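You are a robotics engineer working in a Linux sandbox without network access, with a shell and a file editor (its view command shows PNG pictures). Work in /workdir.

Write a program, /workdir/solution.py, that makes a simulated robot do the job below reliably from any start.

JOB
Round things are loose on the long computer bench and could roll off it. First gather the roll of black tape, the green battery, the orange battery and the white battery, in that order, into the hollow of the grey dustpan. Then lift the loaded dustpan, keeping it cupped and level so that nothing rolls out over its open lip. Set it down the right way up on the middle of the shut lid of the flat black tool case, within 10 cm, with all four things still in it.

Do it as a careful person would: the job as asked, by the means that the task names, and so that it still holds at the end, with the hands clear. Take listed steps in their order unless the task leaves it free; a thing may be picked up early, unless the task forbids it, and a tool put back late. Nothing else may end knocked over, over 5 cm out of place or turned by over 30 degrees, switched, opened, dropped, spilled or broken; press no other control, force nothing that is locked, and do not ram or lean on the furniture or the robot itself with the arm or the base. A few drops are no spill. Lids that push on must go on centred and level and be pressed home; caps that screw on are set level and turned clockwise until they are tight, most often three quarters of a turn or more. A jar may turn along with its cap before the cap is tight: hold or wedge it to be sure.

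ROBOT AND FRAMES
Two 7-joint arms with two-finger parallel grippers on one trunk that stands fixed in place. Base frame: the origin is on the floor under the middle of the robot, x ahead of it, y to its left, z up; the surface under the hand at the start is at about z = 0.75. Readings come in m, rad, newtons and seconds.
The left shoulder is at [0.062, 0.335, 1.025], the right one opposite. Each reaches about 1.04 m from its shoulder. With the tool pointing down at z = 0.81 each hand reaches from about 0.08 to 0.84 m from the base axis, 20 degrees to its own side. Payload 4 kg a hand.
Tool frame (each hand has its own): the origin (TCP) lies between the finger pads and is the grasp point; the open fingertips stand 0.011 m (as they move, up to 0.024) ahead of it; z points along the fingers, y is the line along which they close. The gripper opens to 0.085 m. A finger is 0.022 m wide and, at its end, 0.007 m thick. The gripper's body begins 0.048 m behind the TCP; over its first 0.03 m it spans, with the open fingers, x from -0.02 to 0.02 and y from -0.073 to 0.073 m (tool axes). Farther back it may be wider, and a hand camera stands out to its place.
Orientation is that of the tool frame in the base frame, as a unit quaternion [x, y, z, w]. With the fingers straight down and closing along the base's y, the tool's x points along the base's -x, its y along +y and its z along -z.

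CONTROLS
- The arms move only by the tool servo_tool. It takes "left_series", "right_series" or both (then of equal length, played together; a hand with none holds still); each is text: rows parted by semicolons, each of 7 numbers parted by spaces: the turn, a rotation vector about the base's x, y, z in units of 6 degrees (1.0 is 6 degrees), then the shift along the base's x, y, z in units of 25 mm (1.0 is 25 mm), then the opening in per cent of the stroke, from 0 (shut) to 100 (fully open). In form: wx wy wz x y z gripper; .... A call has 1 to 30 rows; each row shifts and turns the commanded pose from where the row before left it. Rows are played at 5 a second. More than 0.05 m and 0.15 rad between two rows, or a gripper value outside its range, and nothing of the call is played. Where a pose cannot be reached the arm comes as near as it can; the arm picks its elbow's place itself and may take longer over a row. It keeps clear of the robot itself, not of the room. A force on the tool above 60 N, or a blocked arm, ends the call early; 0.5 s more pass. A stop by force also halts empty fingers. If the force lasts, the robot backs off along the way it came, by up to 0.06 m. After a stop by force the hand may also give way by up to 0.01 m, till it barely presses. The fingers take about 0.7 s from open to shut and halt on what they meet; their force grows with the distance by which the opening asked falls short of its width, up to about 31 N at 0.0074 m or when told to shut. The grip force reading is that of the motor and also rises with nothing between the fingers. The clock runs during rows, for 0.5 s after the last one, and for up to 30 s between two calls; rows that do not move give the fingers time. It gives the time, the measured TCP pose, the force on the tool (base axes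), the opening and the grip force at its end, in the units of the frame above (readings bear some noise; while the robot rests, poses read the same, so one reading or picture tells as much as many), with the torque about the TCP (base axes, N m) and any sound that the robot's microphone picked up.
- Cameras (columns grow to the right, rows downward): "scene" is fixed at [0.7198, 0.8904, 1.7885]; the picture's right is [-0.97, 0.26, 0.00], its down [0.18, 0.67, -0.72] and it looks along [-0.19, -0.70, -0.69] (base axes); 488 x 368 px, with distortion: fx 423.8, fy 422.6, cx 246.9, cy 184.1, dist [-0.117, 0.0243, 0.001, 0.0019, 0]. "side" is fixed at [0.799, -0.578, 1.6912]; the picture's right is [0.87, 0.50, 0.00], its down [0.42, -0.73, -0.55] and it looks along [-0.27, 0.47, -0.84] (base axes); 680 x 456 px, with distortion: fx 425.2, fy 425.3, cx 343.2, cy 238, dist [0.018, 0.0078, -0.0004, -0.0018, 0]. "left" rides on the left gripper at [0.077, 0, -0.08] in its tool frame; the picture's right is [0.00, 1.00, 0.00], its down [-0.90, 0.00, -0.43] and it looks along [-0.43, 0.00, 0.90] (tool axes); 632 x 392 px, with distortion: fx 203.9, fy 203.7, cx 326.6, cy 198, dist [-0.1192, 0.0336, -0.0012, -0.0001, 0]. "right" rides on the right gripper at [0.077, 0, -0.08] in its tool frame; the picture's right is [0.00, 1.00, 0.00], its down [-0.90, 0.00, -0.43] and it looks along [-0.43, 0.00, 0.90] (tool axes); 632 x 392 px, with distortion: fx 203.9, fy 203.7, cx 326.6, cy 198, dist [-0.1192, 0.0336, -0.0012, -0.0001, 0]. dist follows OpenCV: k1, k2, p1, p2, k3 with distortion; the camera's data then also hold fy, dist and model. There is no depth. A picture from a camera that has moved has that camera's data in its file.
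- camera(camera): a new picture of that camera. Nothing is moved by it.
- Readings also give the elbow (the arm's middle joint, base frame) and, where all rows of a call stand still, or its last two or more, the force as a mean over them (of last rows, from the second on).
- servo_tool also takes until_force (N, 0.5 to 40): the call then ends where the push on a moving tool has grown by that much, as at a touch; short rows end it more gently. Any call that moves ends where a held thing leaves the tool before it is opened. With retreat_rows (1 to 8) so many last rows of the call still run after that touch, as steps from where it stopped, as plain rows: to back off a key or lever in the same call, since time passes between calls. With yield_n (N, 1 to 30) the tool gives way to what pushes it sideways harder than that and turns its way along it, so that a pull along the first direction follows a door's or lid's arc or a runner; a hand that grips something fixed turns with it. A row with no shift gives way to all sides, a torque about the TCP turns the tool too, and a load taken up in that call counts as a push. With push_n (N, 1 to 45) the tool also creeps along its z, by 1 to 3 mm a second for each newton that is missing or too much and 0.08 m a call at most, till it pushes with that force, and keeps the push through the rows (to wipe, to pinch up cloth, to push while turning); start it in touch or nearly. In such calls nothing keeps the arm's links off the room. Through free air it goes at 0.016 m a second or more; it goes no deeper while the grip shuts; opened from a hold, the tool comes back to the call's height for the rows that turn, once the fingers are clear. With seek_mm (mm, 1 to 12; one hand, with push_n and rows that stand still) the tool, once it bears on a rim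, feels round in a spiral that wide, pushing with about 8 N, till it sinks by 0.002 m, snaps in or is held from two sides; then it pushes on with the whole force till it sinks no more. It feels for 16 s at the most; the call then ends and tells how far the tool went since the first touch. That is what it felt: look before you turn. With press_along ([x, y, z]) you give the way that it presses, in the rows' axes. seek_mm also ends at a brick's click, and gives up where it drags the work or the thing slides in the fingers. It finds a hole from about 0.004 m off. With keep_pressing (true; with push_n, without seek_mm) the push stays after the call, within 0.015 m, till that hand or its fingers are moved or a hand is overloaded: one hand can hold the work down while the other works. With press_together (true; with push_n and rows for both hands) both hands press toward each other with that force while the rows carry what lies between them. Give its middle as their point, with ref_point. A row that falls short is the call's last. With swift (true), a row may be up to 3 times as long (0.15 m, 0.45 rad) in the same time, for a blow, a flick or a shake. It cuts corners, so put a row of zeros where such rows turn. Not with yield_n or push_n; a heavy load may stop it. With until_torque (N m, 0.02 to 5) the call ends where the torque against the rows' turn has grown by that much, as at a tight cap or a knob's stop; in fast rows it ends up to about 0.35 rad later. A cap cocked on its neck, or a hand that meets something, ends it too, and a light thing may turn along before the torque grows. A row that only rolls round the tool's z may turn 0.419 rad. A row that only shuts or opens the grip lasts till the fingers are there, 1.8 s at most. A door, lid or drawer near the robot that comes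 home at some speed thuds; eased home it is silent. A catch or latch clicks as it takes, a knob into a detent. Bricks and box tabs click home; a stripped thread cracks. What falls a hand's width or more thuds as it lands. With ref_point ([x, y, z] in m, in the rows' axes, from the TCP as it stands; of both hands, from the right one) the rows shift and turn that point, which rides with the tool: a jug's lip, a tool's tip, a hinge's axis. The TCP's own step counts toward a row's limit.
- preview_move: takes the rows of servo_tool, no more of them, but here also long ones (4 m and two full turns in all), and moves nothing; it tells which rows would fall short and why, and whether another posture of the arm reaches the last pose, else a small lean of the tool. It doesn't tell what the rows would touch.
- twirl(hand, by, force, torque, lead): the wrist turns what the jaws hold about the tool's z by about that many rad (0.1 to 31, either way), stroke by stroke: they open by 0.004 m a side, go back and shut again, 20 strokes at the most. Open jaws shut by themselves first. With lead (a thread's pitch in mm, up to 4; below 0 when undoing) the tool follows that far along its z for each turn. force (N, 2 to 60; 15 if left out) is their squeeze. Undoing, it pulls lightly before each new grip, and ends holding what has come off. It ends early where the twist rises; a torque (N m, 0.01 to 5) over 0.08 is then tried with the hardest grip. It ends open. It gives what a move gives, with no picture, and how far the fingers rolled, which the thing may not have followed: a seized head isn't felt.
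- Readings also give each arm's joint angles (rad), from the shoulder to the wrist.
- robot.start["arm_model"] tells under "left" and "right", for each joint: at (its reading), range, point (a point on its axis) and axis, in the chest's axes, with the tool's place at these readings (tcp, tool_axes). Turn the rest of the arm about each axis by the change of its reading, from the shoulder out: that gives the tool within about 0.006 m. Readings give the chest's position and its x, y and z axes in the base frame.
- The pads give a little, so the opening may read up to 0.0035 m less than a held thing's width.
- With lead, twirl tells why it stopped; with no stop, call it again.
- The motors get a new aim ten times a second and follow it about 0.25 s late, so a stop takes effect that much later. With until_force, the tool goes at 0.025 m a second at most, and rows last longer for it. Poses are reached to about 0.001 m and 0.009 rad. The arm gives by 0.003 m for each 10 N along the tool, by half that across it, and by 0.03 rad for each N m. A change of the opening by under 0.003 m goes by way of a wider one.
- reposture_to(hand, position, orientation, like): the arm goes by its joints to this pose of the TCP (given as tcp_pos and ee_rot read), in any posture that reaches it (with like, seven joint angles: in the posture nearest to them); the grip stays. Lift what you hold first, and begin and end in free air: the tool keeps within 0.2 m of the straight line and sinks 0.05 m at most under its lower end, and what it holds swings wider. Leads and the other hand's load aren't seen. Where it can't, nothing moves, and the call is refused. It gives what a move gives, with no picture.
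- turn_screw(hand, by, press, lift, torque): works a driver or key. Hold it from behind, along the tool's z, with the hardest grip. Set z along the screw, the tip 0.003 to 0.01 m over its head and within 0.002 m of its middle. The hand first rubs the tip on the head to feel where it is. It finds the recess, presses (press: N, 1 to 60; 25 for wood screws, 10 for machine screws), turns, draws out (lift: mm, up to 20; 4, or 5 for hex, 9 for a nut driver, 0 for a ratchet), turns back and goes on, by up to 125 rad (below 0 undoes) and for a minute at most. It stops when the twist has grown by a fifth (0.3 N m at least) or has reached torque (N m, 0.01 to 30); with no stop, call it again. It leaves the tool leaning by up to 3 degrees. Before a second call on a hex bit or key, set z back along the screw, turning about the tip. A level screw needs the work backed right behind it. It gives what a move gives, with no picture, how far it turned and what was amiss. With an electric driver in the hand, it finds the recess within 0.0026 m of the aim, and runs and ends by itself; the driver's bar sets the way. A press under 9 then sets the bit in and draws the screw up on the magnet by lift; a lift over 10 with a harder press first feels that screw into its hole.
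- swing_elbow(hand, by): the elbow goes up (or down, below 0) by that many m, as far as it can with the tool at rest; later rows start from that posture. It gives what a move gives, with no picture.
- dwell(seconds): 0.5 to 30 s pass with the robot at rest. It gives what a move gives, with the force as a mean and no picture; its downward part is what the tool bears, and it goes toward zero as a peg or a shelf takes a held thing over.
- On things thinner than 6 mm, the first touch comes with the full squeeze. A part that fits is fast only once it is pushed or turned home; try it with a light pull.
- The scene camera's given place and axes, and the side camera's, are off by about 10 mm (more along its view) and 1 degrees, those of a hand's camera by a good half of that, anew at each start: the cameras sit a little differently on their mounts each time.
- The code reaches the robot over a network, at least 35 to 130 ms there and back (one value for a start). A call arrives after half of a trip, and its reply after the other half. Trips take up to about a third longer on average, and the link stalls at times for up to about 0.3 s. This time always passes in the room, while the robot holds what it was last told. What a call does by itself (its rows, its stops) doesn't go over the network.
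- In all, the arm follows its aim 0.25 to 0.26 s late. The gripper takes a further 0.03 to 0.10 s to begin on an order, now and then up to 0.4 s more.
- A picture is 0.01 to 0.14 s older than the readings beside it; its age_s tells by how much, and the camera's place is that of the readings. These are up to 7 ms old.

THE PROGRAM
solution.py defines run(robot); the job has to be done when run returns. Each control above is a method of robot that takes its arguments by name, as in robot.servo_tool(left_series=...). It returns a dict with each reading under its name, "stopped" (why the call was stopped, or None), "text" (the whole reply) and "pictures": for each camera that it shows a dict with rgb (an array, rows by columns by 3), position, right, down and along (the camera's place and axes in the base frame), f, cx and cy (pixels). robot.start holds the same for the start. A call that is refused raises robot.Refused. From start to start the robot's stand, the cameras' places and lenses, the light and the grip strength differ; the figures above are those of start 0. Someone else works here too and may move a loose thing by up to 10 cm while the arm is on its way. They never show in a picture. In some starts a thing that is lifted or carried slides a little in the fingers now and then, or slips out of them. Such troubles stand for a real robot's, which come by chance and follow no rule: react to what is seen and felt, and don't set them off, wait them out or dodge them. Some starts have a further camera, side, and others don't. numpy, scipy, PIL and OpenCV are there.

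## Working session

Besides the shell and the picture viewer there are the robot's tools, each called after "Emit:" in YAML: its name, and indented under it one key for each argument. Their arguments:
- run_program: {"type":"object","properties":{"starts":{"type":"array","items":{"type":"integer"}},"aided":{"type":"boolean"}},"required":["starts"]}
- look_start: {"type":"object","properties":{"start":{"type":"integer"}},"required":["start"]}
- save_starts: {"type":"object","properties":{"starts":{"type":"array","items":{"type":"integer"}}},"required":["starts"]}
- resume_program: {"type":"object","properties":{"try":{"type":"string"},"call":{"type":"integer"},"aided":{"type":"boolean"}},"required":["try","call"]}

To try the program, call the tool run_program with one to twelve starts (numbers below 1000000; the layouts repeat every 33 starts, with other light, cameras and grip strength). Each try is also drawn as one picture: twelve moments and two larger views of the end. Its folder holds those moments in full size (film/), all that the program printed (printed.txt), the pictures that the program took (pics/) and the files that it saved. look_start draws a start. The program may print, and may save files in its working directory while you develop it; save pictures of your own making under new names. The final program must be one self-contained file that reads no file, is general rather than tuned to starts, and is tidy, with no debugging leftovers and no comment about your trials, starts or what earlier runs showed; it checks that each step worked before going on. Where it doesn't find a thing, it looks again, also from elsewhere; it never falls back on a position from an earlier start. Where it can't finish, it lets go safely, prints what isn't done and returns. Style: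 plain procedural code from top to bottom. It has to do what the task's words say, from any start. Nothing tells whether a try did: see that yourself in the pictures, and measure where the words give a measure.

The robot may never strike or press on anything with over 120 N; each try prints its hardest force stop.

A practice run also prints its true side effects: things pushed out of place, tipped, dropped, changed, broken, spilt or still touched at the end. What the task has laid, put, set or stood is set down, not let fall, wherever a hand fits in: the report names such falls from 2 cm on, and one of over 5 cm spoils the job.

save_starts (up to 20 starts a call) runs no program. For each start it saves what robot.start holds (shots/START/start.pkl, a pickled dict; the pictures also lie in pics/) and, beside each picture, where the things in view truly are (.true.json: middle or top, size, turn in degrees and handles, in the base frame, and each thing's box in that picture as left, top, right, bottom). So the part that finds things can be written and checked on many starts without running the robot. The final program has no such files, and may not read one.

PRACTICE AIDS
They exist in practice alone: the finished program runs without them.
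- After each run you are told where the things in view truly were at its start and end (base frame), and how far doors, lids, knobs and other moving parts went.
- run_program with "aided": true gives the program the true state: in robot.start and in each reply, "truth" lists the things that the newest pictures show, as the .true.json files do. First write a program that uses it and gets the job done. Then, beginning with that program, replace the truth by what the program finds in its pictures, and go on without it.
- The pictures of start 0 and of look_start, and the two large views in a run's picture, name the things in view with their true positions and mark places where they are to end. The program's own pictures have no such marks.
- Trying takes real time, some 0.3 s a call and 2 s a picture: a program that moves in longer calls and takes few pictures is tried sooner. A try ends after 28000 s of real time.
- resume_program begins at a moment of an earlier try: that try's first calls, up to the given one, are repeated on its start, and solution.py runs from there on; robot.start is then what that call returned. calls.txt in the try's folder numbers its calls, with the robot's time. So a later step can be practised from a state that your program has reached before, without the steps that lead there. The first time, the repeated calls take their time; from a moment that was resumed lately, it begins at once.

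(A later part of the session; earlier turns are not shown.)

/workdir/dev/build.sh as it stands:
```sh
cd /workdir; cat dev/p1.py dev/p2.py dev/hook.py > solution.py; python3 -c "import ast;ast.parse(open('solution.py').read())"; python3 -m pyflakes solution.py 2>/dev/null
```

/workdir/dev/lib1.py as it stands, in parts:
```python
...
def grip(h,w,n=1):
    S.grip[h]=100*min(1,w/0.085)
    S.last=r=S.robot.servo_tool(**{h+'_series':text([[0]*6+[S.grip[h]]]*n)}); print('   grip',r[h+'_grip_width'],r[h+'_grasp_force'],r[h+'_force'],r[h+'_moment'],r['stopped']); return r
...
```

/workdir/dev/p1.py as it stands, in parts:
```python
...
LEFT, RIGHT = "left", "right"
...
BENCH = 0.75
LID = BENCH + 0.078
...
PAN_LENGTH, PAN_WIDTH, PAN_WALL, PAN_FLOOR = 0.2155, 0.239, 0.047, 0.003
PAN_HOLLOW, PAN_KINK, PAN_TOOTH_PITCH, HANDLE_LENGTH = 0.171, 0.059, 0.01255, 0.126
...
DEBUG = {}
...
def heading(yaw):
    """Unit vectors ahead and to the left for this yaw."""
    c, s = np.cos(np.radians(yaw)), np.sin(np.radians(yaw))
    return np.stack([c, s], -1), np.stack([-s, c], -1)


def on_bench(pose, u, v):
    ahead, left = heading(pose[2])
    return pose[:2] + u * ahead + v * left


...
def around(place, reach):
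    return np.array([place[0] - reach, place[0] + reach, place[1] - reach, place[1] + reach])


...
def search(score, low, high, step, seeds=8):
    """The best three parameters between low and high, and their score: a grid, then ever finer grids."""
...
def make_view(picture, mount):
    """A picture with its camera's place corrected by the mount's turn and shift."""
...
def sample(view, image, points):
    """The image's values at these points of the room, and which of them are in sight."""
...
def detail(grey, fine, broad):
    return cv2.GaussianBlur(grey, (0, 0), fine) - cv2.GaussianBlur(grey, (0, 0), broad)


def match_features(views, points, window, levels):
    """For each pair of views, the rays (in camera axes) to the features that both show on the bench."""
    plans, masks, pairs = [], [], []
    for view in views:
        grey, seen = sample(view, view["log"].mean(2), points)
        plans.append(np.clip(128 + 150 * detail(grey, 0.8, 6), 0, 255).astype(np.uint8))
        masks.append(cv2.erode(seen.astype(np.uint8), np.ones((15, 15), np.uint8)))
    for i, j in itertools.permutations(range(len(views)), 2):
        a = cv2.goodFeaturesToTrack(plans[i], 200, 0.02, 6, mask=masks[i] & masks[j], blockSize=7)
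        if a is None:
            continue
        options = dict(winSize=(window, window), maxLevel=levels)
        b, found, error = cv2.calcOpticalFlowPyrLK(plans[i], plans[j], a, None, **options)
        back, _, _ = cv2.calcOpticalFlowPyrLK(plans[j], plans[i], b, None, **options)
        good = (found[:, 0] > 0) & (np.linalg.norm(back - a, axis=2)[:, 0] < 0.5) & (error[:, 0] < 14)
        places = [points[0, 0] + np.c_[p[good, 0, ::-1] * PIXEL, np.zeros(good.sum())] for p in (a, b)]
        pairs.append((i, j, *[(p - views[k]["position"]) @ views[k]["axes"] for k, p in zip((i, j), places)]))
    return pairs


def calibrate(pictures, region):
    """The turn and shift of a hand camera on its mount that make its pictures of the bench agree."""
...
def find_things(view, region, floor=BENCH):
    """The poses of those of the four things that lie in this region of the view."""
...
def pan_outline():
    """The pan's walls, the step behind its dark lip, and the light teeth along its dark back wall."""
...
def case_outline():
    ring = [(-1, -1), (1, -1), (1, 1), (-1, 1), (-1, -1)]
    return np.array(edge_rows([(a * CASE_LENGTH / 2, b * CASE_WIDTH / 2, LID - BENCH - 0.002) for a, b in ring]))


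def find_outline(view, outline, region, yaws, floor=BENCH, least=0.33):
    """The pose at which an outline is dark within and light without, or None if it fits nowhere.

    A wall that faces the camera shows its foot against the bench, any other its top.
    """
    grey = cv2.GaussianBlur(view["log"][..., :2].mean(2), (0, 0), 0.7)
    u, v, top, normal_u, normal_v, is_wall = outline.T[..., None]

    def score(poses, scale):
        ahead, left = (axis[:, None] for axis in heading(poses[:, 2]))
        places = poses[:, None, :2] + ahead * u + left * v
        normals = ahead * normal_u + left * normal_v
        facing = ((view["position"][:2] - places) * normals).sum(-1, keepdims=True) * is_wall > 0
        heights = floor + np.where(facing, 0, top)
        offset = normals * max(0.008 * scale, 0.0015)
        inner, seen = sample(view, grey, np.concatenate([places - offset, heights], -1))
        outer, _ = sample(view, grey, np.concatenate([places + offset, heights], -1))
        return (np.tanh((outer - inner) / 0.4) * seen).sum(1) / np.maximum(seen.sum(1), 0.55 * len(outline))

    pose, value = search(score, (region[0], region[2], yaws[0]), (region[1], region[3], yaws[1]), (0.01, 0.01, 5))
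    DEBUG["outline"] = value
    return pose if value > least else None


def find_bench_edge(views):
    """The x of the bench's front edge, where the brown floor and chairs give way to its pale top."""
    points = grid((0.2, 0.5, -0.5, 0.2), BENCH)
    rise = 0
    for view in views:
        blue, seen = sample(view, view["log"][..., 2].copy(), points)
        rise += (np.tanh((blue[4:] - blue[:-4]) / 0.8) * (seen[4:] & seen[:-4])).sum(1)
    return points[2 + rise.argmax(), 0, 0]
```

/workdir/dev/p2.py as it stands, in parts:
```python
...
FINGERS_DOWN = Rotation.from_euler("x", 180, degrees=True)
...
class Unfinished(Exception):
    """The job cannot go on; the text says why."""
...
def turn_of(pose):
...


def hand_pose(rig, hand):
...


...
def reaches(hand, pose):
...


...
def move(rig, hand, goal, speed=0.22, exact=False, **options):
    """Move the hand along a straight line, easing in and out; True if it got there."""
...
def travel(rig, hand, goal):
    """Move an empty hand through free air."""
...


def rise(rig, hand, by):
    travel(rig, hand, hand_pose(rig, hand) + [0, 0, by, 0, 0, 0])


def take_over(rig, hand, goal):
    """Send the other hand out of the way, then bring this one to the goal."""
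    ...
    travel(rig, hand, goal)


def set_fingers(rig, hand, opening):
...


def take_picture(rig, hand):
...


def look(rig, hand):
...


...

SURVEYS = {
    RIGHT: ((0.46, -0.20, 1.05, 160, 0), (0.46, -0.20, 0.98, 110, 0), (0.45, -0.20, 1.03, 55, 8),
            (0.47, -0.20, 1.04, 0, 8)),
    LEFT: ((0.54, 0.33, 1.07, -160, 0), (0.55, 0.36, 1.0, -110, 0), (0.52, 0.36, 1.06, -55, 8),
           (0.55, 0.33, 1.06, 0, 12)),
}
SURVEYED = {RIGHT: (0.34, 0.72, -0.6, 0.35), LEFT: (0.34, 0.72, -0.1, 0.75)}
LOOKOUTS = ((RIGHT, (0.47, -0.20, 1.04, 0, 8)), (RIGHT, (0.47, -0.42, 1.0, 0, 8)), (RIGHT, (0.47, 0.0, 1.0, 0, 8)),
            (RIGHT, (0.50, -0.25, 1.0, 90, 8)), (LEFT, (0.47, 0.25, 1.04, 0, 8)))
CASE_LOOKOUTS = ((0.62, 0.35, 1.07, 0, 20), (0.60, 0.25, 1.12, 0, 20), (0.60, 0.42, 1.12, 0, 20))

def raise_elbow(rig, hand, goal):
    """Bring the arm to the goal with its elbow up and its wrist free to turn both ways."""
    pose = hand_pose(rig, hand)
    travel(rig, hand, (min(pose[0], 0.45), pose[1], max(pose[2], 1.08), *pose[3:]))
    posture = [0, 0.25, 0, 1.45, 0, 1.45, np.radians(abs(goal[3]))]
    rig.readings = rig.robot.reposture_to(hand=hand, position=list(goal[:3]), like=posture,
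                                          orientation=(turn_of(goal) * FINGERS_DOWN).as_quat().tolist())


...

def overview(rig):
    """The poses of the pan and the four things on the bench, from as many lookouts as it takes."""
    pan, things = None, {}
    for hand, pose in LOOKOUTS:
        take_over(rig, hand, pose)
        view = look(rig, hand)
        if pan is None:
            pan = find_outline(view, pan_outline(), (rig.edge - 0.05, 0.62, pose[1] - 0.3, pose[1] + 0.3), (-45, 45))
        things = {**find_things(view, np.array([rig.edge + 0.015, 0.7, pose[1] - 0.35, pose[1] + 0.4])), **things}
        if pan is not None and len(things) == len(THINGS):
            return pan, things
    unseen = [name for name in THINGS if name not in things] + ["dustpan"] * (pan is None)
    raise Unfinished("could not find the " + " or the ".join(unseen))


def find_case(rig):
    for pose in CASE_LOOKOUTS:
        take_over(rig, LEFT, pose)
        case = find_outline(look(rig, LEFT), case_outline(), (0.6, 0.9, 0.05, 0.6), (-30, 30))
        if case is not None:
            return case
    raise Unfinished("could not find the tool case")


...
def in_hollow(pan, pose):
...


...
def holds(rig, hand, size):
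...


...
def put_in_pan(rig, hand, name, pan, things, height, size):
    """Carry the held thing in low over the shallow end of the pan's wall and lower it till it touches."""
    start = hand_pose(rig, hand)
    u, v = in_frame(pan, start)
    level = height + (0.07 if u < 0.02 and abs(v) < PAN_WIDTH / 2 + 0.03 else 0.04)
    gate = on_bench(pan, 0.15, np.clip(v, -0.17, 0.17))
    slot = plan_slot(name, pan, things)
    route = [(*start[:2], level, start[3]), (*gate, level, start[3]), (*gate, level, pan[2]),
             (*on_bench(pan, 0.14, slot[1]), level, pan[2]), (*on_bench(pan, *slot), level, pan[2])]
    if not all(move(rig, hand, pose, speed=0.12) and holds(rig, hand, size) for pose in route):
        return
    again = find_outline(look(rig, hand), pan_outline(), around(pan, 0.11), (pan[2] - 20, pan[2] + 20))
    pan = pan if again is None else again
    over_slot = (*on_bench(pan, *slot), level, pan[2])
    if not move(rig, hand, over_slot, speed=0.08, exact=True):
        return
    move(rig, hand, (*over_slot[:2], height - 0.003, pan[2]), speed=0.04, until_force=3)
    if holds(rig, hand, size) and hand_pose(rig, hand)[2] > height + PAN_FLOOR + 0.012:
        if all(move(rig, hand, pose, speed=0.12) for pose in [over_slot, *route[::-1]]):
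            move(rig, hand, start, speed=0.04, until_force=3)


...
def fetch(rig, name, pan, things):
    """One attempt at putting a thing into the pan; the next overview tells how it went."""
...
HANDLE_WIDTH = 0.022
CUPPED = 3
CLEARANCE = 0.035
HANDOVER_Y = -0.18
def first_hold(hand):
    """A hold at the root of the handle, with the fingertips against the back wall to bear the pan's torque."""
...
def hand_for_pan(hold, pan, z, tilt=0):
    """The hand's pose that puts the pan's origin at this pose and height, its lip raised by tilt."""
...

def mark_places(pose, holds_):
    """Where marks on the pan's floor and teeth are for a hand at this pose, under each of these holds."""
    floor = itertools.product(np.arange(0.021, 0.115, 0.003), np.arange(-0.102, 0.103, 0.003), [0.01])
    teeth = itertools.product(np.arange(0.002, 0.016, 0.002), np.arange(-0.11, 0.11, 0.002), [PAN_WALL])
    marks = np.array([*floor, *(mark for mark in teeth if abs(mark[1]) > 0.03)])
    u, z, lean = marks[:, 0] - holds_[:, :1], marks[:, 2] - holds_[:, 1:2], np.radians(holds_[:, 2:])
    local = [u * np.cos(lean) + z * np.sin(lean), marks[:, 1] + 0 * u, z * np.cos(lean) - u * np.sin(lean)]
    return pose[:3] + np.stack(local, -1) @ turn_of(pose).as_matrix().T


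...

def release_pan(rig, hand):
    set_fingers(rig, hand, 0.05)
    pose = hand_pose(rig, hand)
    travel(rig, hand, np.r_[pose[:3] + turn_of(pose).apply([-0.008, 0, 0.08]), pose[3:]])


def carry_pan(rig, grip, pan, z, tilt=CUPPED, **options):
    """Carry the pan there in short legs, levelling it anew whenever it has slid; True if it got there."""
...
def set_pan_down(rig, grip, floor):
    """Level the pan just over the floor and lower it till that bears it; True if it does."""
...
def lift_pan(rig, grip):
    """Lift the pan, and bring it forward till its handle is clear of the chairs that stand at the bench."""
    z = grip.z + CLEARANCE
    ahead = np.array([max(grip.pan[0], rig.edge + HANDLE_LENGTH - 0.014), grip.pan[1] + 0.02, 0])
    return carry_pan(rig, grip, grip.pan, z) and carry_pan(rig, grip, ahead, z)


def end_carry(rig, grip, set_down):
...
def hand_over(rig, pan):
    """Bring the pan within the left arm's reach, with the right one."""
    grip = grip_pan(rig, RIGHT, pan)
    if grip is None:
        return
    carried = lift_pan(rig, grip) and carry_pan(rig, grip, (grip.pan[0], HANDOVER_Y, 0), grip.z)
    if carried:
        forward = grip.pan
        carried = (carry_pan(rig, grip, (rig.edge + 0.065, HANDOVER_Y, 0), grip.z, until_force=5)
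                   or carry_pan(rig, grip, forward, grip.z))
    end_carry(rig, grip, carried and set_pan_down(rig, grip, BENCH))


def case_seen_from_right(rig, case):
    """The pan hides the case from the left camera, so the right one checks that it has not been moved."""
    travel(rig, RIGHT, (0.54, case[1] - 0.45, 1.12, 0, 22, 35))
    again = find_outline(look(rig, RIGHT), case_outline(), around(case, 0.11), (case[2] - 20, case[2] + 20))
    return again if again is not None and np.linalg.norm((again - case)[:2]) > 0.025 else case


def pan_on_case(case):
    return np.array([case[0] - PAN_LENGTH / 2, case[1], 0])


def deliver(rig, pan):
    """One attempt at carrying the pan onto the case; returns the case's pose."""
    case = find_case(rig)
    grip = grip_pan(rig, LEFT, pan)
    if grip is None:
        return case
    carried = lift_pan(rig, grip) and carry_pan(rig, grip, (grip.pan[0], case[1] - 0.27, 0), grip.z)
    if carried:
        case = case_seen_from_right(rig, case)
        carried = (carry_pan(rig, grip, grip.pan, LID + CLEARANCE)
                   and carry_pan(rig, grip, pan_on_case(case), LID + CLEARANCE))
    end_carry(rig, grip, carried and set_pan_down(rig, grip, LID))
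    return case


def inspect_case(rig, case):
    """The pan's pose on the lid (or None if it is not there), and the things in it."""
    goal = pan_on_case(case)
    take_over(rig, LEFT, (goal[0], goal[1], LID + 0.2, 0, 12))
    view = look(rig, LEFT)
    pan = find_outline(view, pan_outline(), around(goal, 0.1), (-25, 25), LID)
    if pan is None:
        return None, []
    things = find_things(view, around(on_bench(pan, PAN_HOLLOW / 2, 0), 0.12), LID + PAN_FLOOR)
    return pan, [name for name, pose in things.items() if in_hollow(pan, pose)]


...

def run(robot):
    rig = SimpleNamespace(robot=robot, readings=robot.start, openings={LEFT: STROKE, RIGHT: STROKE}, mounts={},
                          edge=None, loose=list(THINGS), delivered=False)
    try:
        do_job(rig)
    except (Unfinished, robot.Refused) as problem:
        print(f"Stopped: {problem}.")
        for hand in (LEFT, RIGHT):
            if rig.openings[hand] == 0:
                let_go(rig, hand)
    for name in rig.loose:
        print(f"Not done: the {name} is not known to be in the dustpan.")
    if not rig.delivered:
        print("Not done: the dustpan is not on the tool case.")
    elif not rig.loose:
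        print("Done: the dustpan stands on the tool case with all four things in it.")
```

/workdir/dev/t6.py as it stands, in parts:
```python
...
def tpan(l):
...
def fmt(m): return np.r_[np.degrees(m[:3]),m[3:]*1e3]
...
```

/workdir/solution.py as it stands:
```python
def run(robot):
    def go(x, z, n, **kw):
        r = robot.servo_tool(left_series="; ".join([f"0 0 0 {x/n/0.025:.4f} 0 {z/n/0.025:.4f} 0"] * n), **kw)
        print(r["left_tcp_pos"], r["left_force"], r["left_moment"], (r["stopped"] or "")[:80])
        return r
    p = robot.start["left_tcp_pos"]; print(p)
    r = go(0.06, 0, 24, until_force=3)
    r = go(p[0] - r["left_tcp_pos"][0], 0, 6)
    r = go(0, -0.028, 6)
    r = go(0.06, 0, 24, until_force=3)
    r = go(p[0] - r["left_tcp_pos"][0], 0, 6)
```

```bash
cd /workdir && python3 - <<'EOF'
s=open('dev/p2.py').read()
def rep(a,b):
    global s
    assert s.count(a)==1,(s.count(a),a)
    s=s.replace(a,b)
def between(a,b,new):
    global s
    i=s.index(a); j=s.index(b,i); s=s[:i]+new+s[j:]

rep('''    travel(rig, hand, hand_pose(rig, hand) + [0, 0, by, 0, 0, 0])''','''    move(rig, hand, hand_pose(rig, hand) + [0, 0, by, 0, 0, 0])''')

between('SURVEYS = {','LOOKOUTS = ((RIGHT','''SURVEYS = {
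    LEFT: ((0.45, 0.36, 1.0, -160, -17, 6), (0.49, 0.05, 1.05, -160, 0, 0), (0.54, 0.05, 0.98, -90, 0, -12),
           (0.45, 0.32, 1.0, -90, -10, 18), (0.57, 0.36, 0.97, 0, -10, 0), (0.39, 0.05, 1.01, 0, 20, 0)),
    RIGHT: ((0.41, -0.2, 1.0, 160, -17, -6), (0.49, -0.05, 1.05, 160, 0, 0), (0.54, -0.05, 0.98, 90, 0, 12),
            (0.41, -0.16, 1.0, 90, -10, -18), (0.53, -0.2, 0.97, 0, -10, 0), (0.39, -0.05, 1.01, 0, 20, 0)),
}
SURVEYED = {LEFT: (0.34, 0.72, -0.25, 0.7), RIGHT: (0.34, 0.72, -0.55, 0.35)}
UNFOLDED = {LEFT: (0.52, 0.33, 1.07, -160), RIGHT: (0.46, -0.25, 1.07, 160)}
''')
between('def raise_elbow','def overview','''def raise_elbow(rig, hand):
    """Bring the arm into a posture with its elbow up and its wrist free to turn both ways."""
    pose, goal = hand_pose(rig, hand), UNFOLDED[hand]
    move(rig, hand, (min(pose[0], 0.45), pose[1], max(pose[2], 1.08), *pose[3:]))
    posture = [0, 0.25, 0, 1.45, 0, 1.45, np.radians(abs(goal[3]))]
    rig.readings = rig.robot.reposture_to(hand=hand, position=list(goal[:3]), like=posture,
                                          orientation=(turn_of(goal) * FINGERS_DOWN).as_quat().tolist())


def survey(rig):
    """Calibrate both hand cameras on the bench and find its front edge."""
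    for hand in (LEFT, RIGHT):
        raise_elbow(rig, hand)
    for hand in (LEFT, RIGHT):
        pictures = []
        for pose in SURVEYS[hand]:
            take_over(rig, hand, pose)
            pictures.append(take_picture(rig, hand))
        rig.mounts[hand] = calibrate(pictures, SURVEYED[hand])
    rig.edge = find_bench_edge([make_view(picture, rig.mounts[RIGHT]) for picture in pictures])


''')
rep('''            pan = find_outline(view, pan_outline(), (rig.edge - 0.05, 0.62, pose[1] - 0.3, pose[1] + 0.3), (-45, 45))
''','''            region = (rig.edge - 0.07, 0.62, pose[1] - 0.33, pose[1] + 0.33)
            pan = find_outline(view, pan_outline(), region, (-45, 45), least=0.55)
''')
rep('''case_outline(), (0.6, 0.9, 0.05, 0.6), (-30, 30))''','''case_outline(), (0.6, 0.9, 0.05, 0.6), (-30, 30), least=0.33)''')

rep('''    level = height + (0.07 if u < 0.02 and abs(v) < PAN_WIDTH / 2 + 0.03 else 0.04)''','''    level = height + (0.07 if u < 0.02 and abs(v) < PAN_WIDTH / 2 + 0.03 else 0.049)''')
rep('''    again = find_outline(look(rig, hand), pan_outline(), around(pan, 0.11), (pan[2] - 20, pan[2] + 20))
''','''    again = find_pan_near(look(rig, hand), pan)
''')

rep('CUPPED = 3','CUPPED = 4')
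between('def mark_places','def release_pan','''def pan_marks():
    """Points (u, v, height) on what never changes in the pan's looks: its side walls, rims and teeth."""
    half = PAN_WIDTH / 2 - 0.002
    marks = list(itertools.product(np.arange(0.001, 0.016, 0.002), np.arange(0.03, 0.11, 0.001), [PAN_WALL]))
    for u in np.arange(0.012, PAN_HOLLOW, 0.004):
        rim = np.interp(u, (PAN_KINK, PAN_LENGTH), (PAN_WALL, 0))
        marks += [(u, v, PAN_FLOOR) for v in np.arange(half - 0.008, half, 0.0007)]
        marks += [(u, half, z) for z in np.arange(PAN_FLOOR, rim, 0.001)]
        marks += [(u, v, rim) for v in np.arange(half, half + 0.006, 0.0005)]
    return np.vstack([marks, np.array(marks) * [1, -1, 1]])


def track_hold(rig, grip):
    """See how the pan now sits in the fingers, against the picture taken as it was gripped."""
    marks, edges, now = pan_marks(), edge_strength(grip.view), edge_strength(look(rig, grip.hand))

    def at_marks(image, candidates, blur):
        u, z, lean = marks[:, 0] - candidates[:, :1], marks[:, 2] - candidates[:, 1:2], np.radians(candidates[:, 2:])
        local = [u * np.cos(lean) + z * np.sin(lean), marks[:, 1] + 0 * u, z * np.cos(lean) - u * np.sin(lean)]
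        places = grip.pose[:3] + np.stack(local, -1) @ turn_of(grip.pose).as_matrix().T
        return sample(grip.view, detail(image, blur, 4 * blur + 4), places)

    def score(candidates, scale):
        blur = max(4 * scale, 1)
        (expected,), (seen,) = at_marks(edges, grip.first[None], blur)
        values = at_marks(now, candidates, blur)[0][:, seen]
        return values @ expected[seen] / (np.linalg.norm(values, axis=1) * np.linalg.norm(expected[seen]) + 1e-6)

    hold, value = search(score, grip.hold - [0.012, 0.006, 6], grip.hold + [0.009, 0.015, 18], (0.003, 0.003, 2), 3)
    DEBUG["track"] = value
    if value > 0.35:
        grip.hold = hold


def grip_pan(rig, hand, pan, floor=BENCH):
    """Look at the pan from close by and grip its handle; returns the grip, or None."""
    hold = first_hold(hand)
    rig.openings[hand] = 0.05
    for height, aside in ((0.14, 0.04 * (hand == LEFT)), (0.075, 0)):
        take_over(rig, hand, hand_for_pan(hold + [-0.01, height, 0], pan + [0, aside, 0], floor))
        pan = find_pan_near(look(rig, hand), pan, floor)
        if pan is None or not reaches(hand, hand_for_pan(hold, pan, floor)):
            return None
    travel(rig, hand, hand_for_pan(hold + [-0.014, 0.055, 0], pan, floor))
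    for offset in ([-0.01, 0, 0], [0, 0, 0]):
        if not move(rig, hand, hand_for_pan(hold + offset, pan, floor), speed=0.04, exact=True, until_force=6):
            rise(rig, hand, 0.08)
            return None
    set_fingers(rig, hand, 0)
    view, pose = look(rig, hand), hand_pose(rig, hand)
    gripped = find_pan_near(view, pan, floor)
    if not holds(rig, hand, HANDLE_WIDTH) or (gripped is not None and np.linalg.norm((gripped - pan)[:2]) > 0.012):
        release_pan(rig, hand)
        return None
    hold = np.array([hold[0], pose[2] - floor, pose[4]])
    return SimpleNamespace(hand=hand, pose=pose, view=view, first=hold, hold=hold, pan=pan, z=floor)


''')
rep('''    travel(rig, hand, np.r_[pose[:3] + turn_of(pose).apply([-0.008, 0, 0.08]), pose[3:]])''','''    move(rig, hand, np.r_[pose[:3] + turn_of(pose).apply([-0.008, 0, 0.08]), pose[3:]])''')
rep('''    ahead = np.array([max(grip.pan[0], rig.edge + HANDLE_LENGTH - 0.014), grip.pan[1] + 0.02, 0])''','''    ahead = np.array([rig.edge + HANDLE_LENGTH - 0.014, grip.pan[1] + 0.02, 0])''')
between('def case_seen_from_right','def deliver','''def case_seen_from_right(rig, case):
    """The pan hides the case from the left camera, so the right one checks that it has not been moved."""
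    move(rig, RIGHT, (0.54, case[1] - 0.45, 1.12, 0, 22, 35))
    again = find_outline(look(rig, RIGHT), case_outline(), around(case, 0.11), (case[2] - 20, case[2] + 20), least=0.3)
    return again if again is not None and np.linalg.norm((again - case)[:2]) > 0.025 else case


def pan_on_case(case):
    return np.array([case[0] - PAN_HOLLOW / 2, case[1], 0])


''')
rep('''    pan = find_outline(view, pan_outline(), around(goal, 0.1), (-25, 25), LID)
''','''    pan = find_pan_near(view, goal, LID)
''')
open('dev/p2.py','w').write(s)

s=open('dev/p1.py').read()
rep('floor=BENCH, least=0.33):','floor=BENCH, least=0.45):')
rep('''def match_features(''','''def edge_strength(view):
    grey = cv2.GaussianBlur(view["log"].mean(2), (0, 0), 1.0)
    return np.tanh(np.hypot(*np.gradient(grey)) / 0.04)


def match_features(''')
rep('''def find_bench_edge(''','''def find_pan_near(view, pan, floor=BENCH):
    return find_outline(view, pan_outline(), around(pan, 0.11), (pan[2] - 25, pan[2] + 25), floor)


def find_bench_edge(''')
open('dev/p1.py','w').write(s)
EOF
sh dev/build.sh; cat > dev/t13.py <<'EOF'
import sys,pickle,time; sys.path.insert(0,'dev')
from t6 import *
TM=pickle.load(open('dev/true_mounts.pkl','rb'))
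REF={**pickle.load(open('dev/ref_006_start1.pkl','rb')),**pickle.load(open('dev/ref_006_start8.pkl','rb'))}
for run,h in REF:
    P={l['tag']:l['pic'] for l in pickle.load(open(f'runs/{run}/log.pkl','rb')) if l['cam']==h}
    pics=[P[k] for k in 'A1,B0,A4,B3,A6,B7'.split(',')]
    m=calibrate(pics,{'left':(0.34,0.72,-0.25,0.7),'right':(0.34,0.72,-0.55,0.35)}[h])
    print(run,h,fmt(m-REF[run,h]),round(find_bench_edge([make_view(p,m) for p in pics]),4) if h=='right' else '')
for run in ('005_start9','005_start2','005_start7'):
    L=pickle.load(open(f'runs/{run}/log.pkl','rb'))
    for i,l in enumerate(L):
        t=tpan(l); hand=l['cam']; v=make_view(l['pic'],TM[run,hand])
        if l['tag'].startswith('grip') and l['state'][hand+'_grip_width']<0.03:
            p=np.r_[t['centre'][:2]-heading(t['yaw'])[0]*0.046,t['yaw']]
            q=find_outline(v,O,around(p,0.11),(-25,25),least=-1); print(run,i,hand,'gripped',(q-p)*[1e3,1e3,1],round(DEBUG['outline'],2))
        if l['tag'].startswith(('case_seen','find_case')):
            c=[t for t in l['truth'] if t['name']=='tool case lid'][0]['centre']; p=np.r_[c[:2],3]; out=[]
            for reg in (around(p,0.11),(p[0]-.11,p[0]+.11,p[1]+.04,p[1]+.13),(p[0]-.11,p[0]+.11,p[1]-.13,p[1]-.04),(p[0]+.04,p[0]+.13,p[1]-.02,p[1]+.02),(p[0]-.13,p[0]-.04,p[1]-.02,p[1]+.02)):
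                q=find_outline(v,case_outline(),reg,(-17,23),least=-1); out.append(f"{((q-p)*[1e3,1e3,1]).round()} {DEBUG['outline']:.2f}")
            print(run,i,hand,*out)
EOF
python3 dev/t13.py
```

```text
006_start1 left [-0.17 -0.08 -0.08  1.02 -0.84 -0.99] 
006_start1 right [ 0.   -0.19  0.02  1.27  0.05 -0.18] 0.3305
006_start4 left [-0.21  0.06 -0.02 -0.08 -1.43 -0.48] 
006_start4 right [ 0.02 -0.12  0.22  0.74 -0.94  0.66] 0.3305
006_start10 left [-0.18  0.02 -0.06  0.41 -0.99 -0.29] 
006_start10 right [-0.09 -0.23  0.1   1.23 -0.24 -1.13] 0.329
006_start8 left [-0.23 -0.03 -0.    0.31 -1.29  0.34] 
006_start8 right [-0.12 -0.06  0.06  0.63 -1.02 -0.56] 0.3335
006_start11 left [-0.24 -0.1  -0.1   1.1  -1.6  -0.03] 
006_start11 right [ 0.01 -0.08 -0.02  0.65  0.07 -1.02] 0.3305
006_start15 left [-0.35  0.01 -0.04  0.45 -2.46  0.33] 
006_start15 right [-0.11 -0.08 -0.02  0.89 -1.09  0.2 ] 0.3305
005_start9 23 right gripped [-0.3 -0.6 -0.4] 0.49
005_start9 38 left [-2. -4.  0.] 0.58 [-4. 33.  0.] 0.27 [ -0. -55.  -1.] 0.26 [21. -3.  0.] 0.34 [-25.  -6.  -0.] 0.39
005_start9 41 left gripped [-0.6  -0.6  -0.15] 0.62
005_start9 48 right [  0. -10.  -1.] 0.45 [-2. 41. -1.] 0.23 [  2. -41.  -0.] 0.22 [62. -8. -3.] 0.25 [-24. -11.  -2.] 0.26
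005_start2 21 left [-2. -7. -0.] 0.53 [-3. 27. -0.] 0.26 [  0. -61.  -1.] 0.21 [21. -6.  0.] 0.33 [-26.  -8.  -1.] 0.37
005_start2 24 left gripped [-0.3  0.3 -0.4] 0.68
005_start2 32 right [ 2. -6.  0.] 0.35 [ 1. 21. -1.] 0.22 [  4. -40.   1.] 0.19 [66. -6. -2.] 0.19 [-21.  -8.  -4.] 0.18
005_start7 21 left [-3. -7. -0.] 0.46 [-5. 28. -0.] 0.24 [  1. -67.   2.] 0.21 [21. -6.  0.] 0.28 [-27.  -8.  -1.] 0.31
005_start7 24 left gripped [-1.5  0.  -0.3] 0.72
005_start7 32 right [ 3.  6. -1.] 0.43 [ 3. 22. -1.] 0.25 [  5. -38.   1.] 0.22 [67. -2. -3.] 0.24 [-21.   1.  -3.] 0.26
```

```bash
cd /workdir && python3 - <<'EOF'
s=open('dev/p2.py').read()
def rep(a,b):
    global s
    assert s.count(a)==1,(s.count(a),a)
    s=s.replace(a,b)
def between(a,b,new):
    global s
    i=s.index(a); j=s.index(b,i); s=s[:i]+new+s[j:]
rep('HANDLE_LENGTH - 0.014','HANDLE_LENGTH - 0.01')
rep('(rig.edge + 0.065, HANDOVER_Y, 0)','(rig.edge + 0.067, HANDOVER_Y, 0)')
between('def deliver','def run(robot)','''def place_on_case(rig, grip, case):
    z = LID + CLEARANCE
    carried = carry_pan(rig, grip, grip.pan, z) and carry_pan(rig, grip, pan_on_case(case), z)
    end_carry(rig, grip, carried and set_pan_down(rig, grip, LID))


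def deliver(rig, pan):
    """One attempt at carrying the pan from the bench onto the case; returns the case's pose."""
    case = find_case(rig)
    grip = grip_pan(rig, LEFT, pan)
    if grip is None:
        return case
    if lift_pan(rig, grip) and carry_pan(rig, grip, (grip.pan[0], case[1] - 0.27, 0), grip.z):
        case = case_seen_from_right(rig, case)
        place_on_case(rig, grip, case)
    else:
        end_carry(rig, grip, False)
    return case


def check_delivery(rig, case):
    """See if the pan stands on the lid, centre it if need be, and note what is in it; False if it is not there."""
    goal = pan_on_case(case)
    for _ in range(4):
        take_over(rig, LEFT, (goal[0] - 0.02, goal[1], LID + 0.2, 0, 12))
        view = look(rig, LEFT)
        pan = find_pan_near(view, goal, LID)
        if pan is None:
            return False
        things = find_things(view, around(on_bench(pan, PAN_HOLLOW / 2, 0), 0.12), LID + PAN_FLOOR)
        rig.loose = [name for name in THINGS if name not in things or not in_hollow(pan, things[name])]
        if np.linalg.norm((pan - goal)[:2]) < 0.04:
            return True
        grip = grip_pan(rig, LEFT, pan, LID)
        if grip is not None:
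            place_on_case(rig, grip, case)
    raise Unfinished("could not centre the dustpan on the lid")


# ---------------------------------------------------------------- the job

def do_job(rig):
    survey(rig)
    for _ in range(20):
        pan, things = overview(rig)
        rig.loose = [name for name in THINGS if not in_hollow(pan, things[name])]
        if rig.loose:
            fetch(rig, rig.loose[0], pan, things)
        elif not reaches(LEFT, hand_for_pan(first_hold(LEFT), pan, BENCH)):
            hand_over(rig, pan)
        elif check_delivery(rig, deliver(rig, pan)):
            rig.delivered = True
            return
    raise Unfinished("too many attempts failed")


''')
rep('the dustpan is not on the tool case.','the dustpan is not on the middle of the tool case.')
open('dev/p2.py','w').write(s)
EOF
sh dev/build.sh; python3 -c "exec(open('/workdir/solution.py').read()); print('ok')"
```

```text
ok
```

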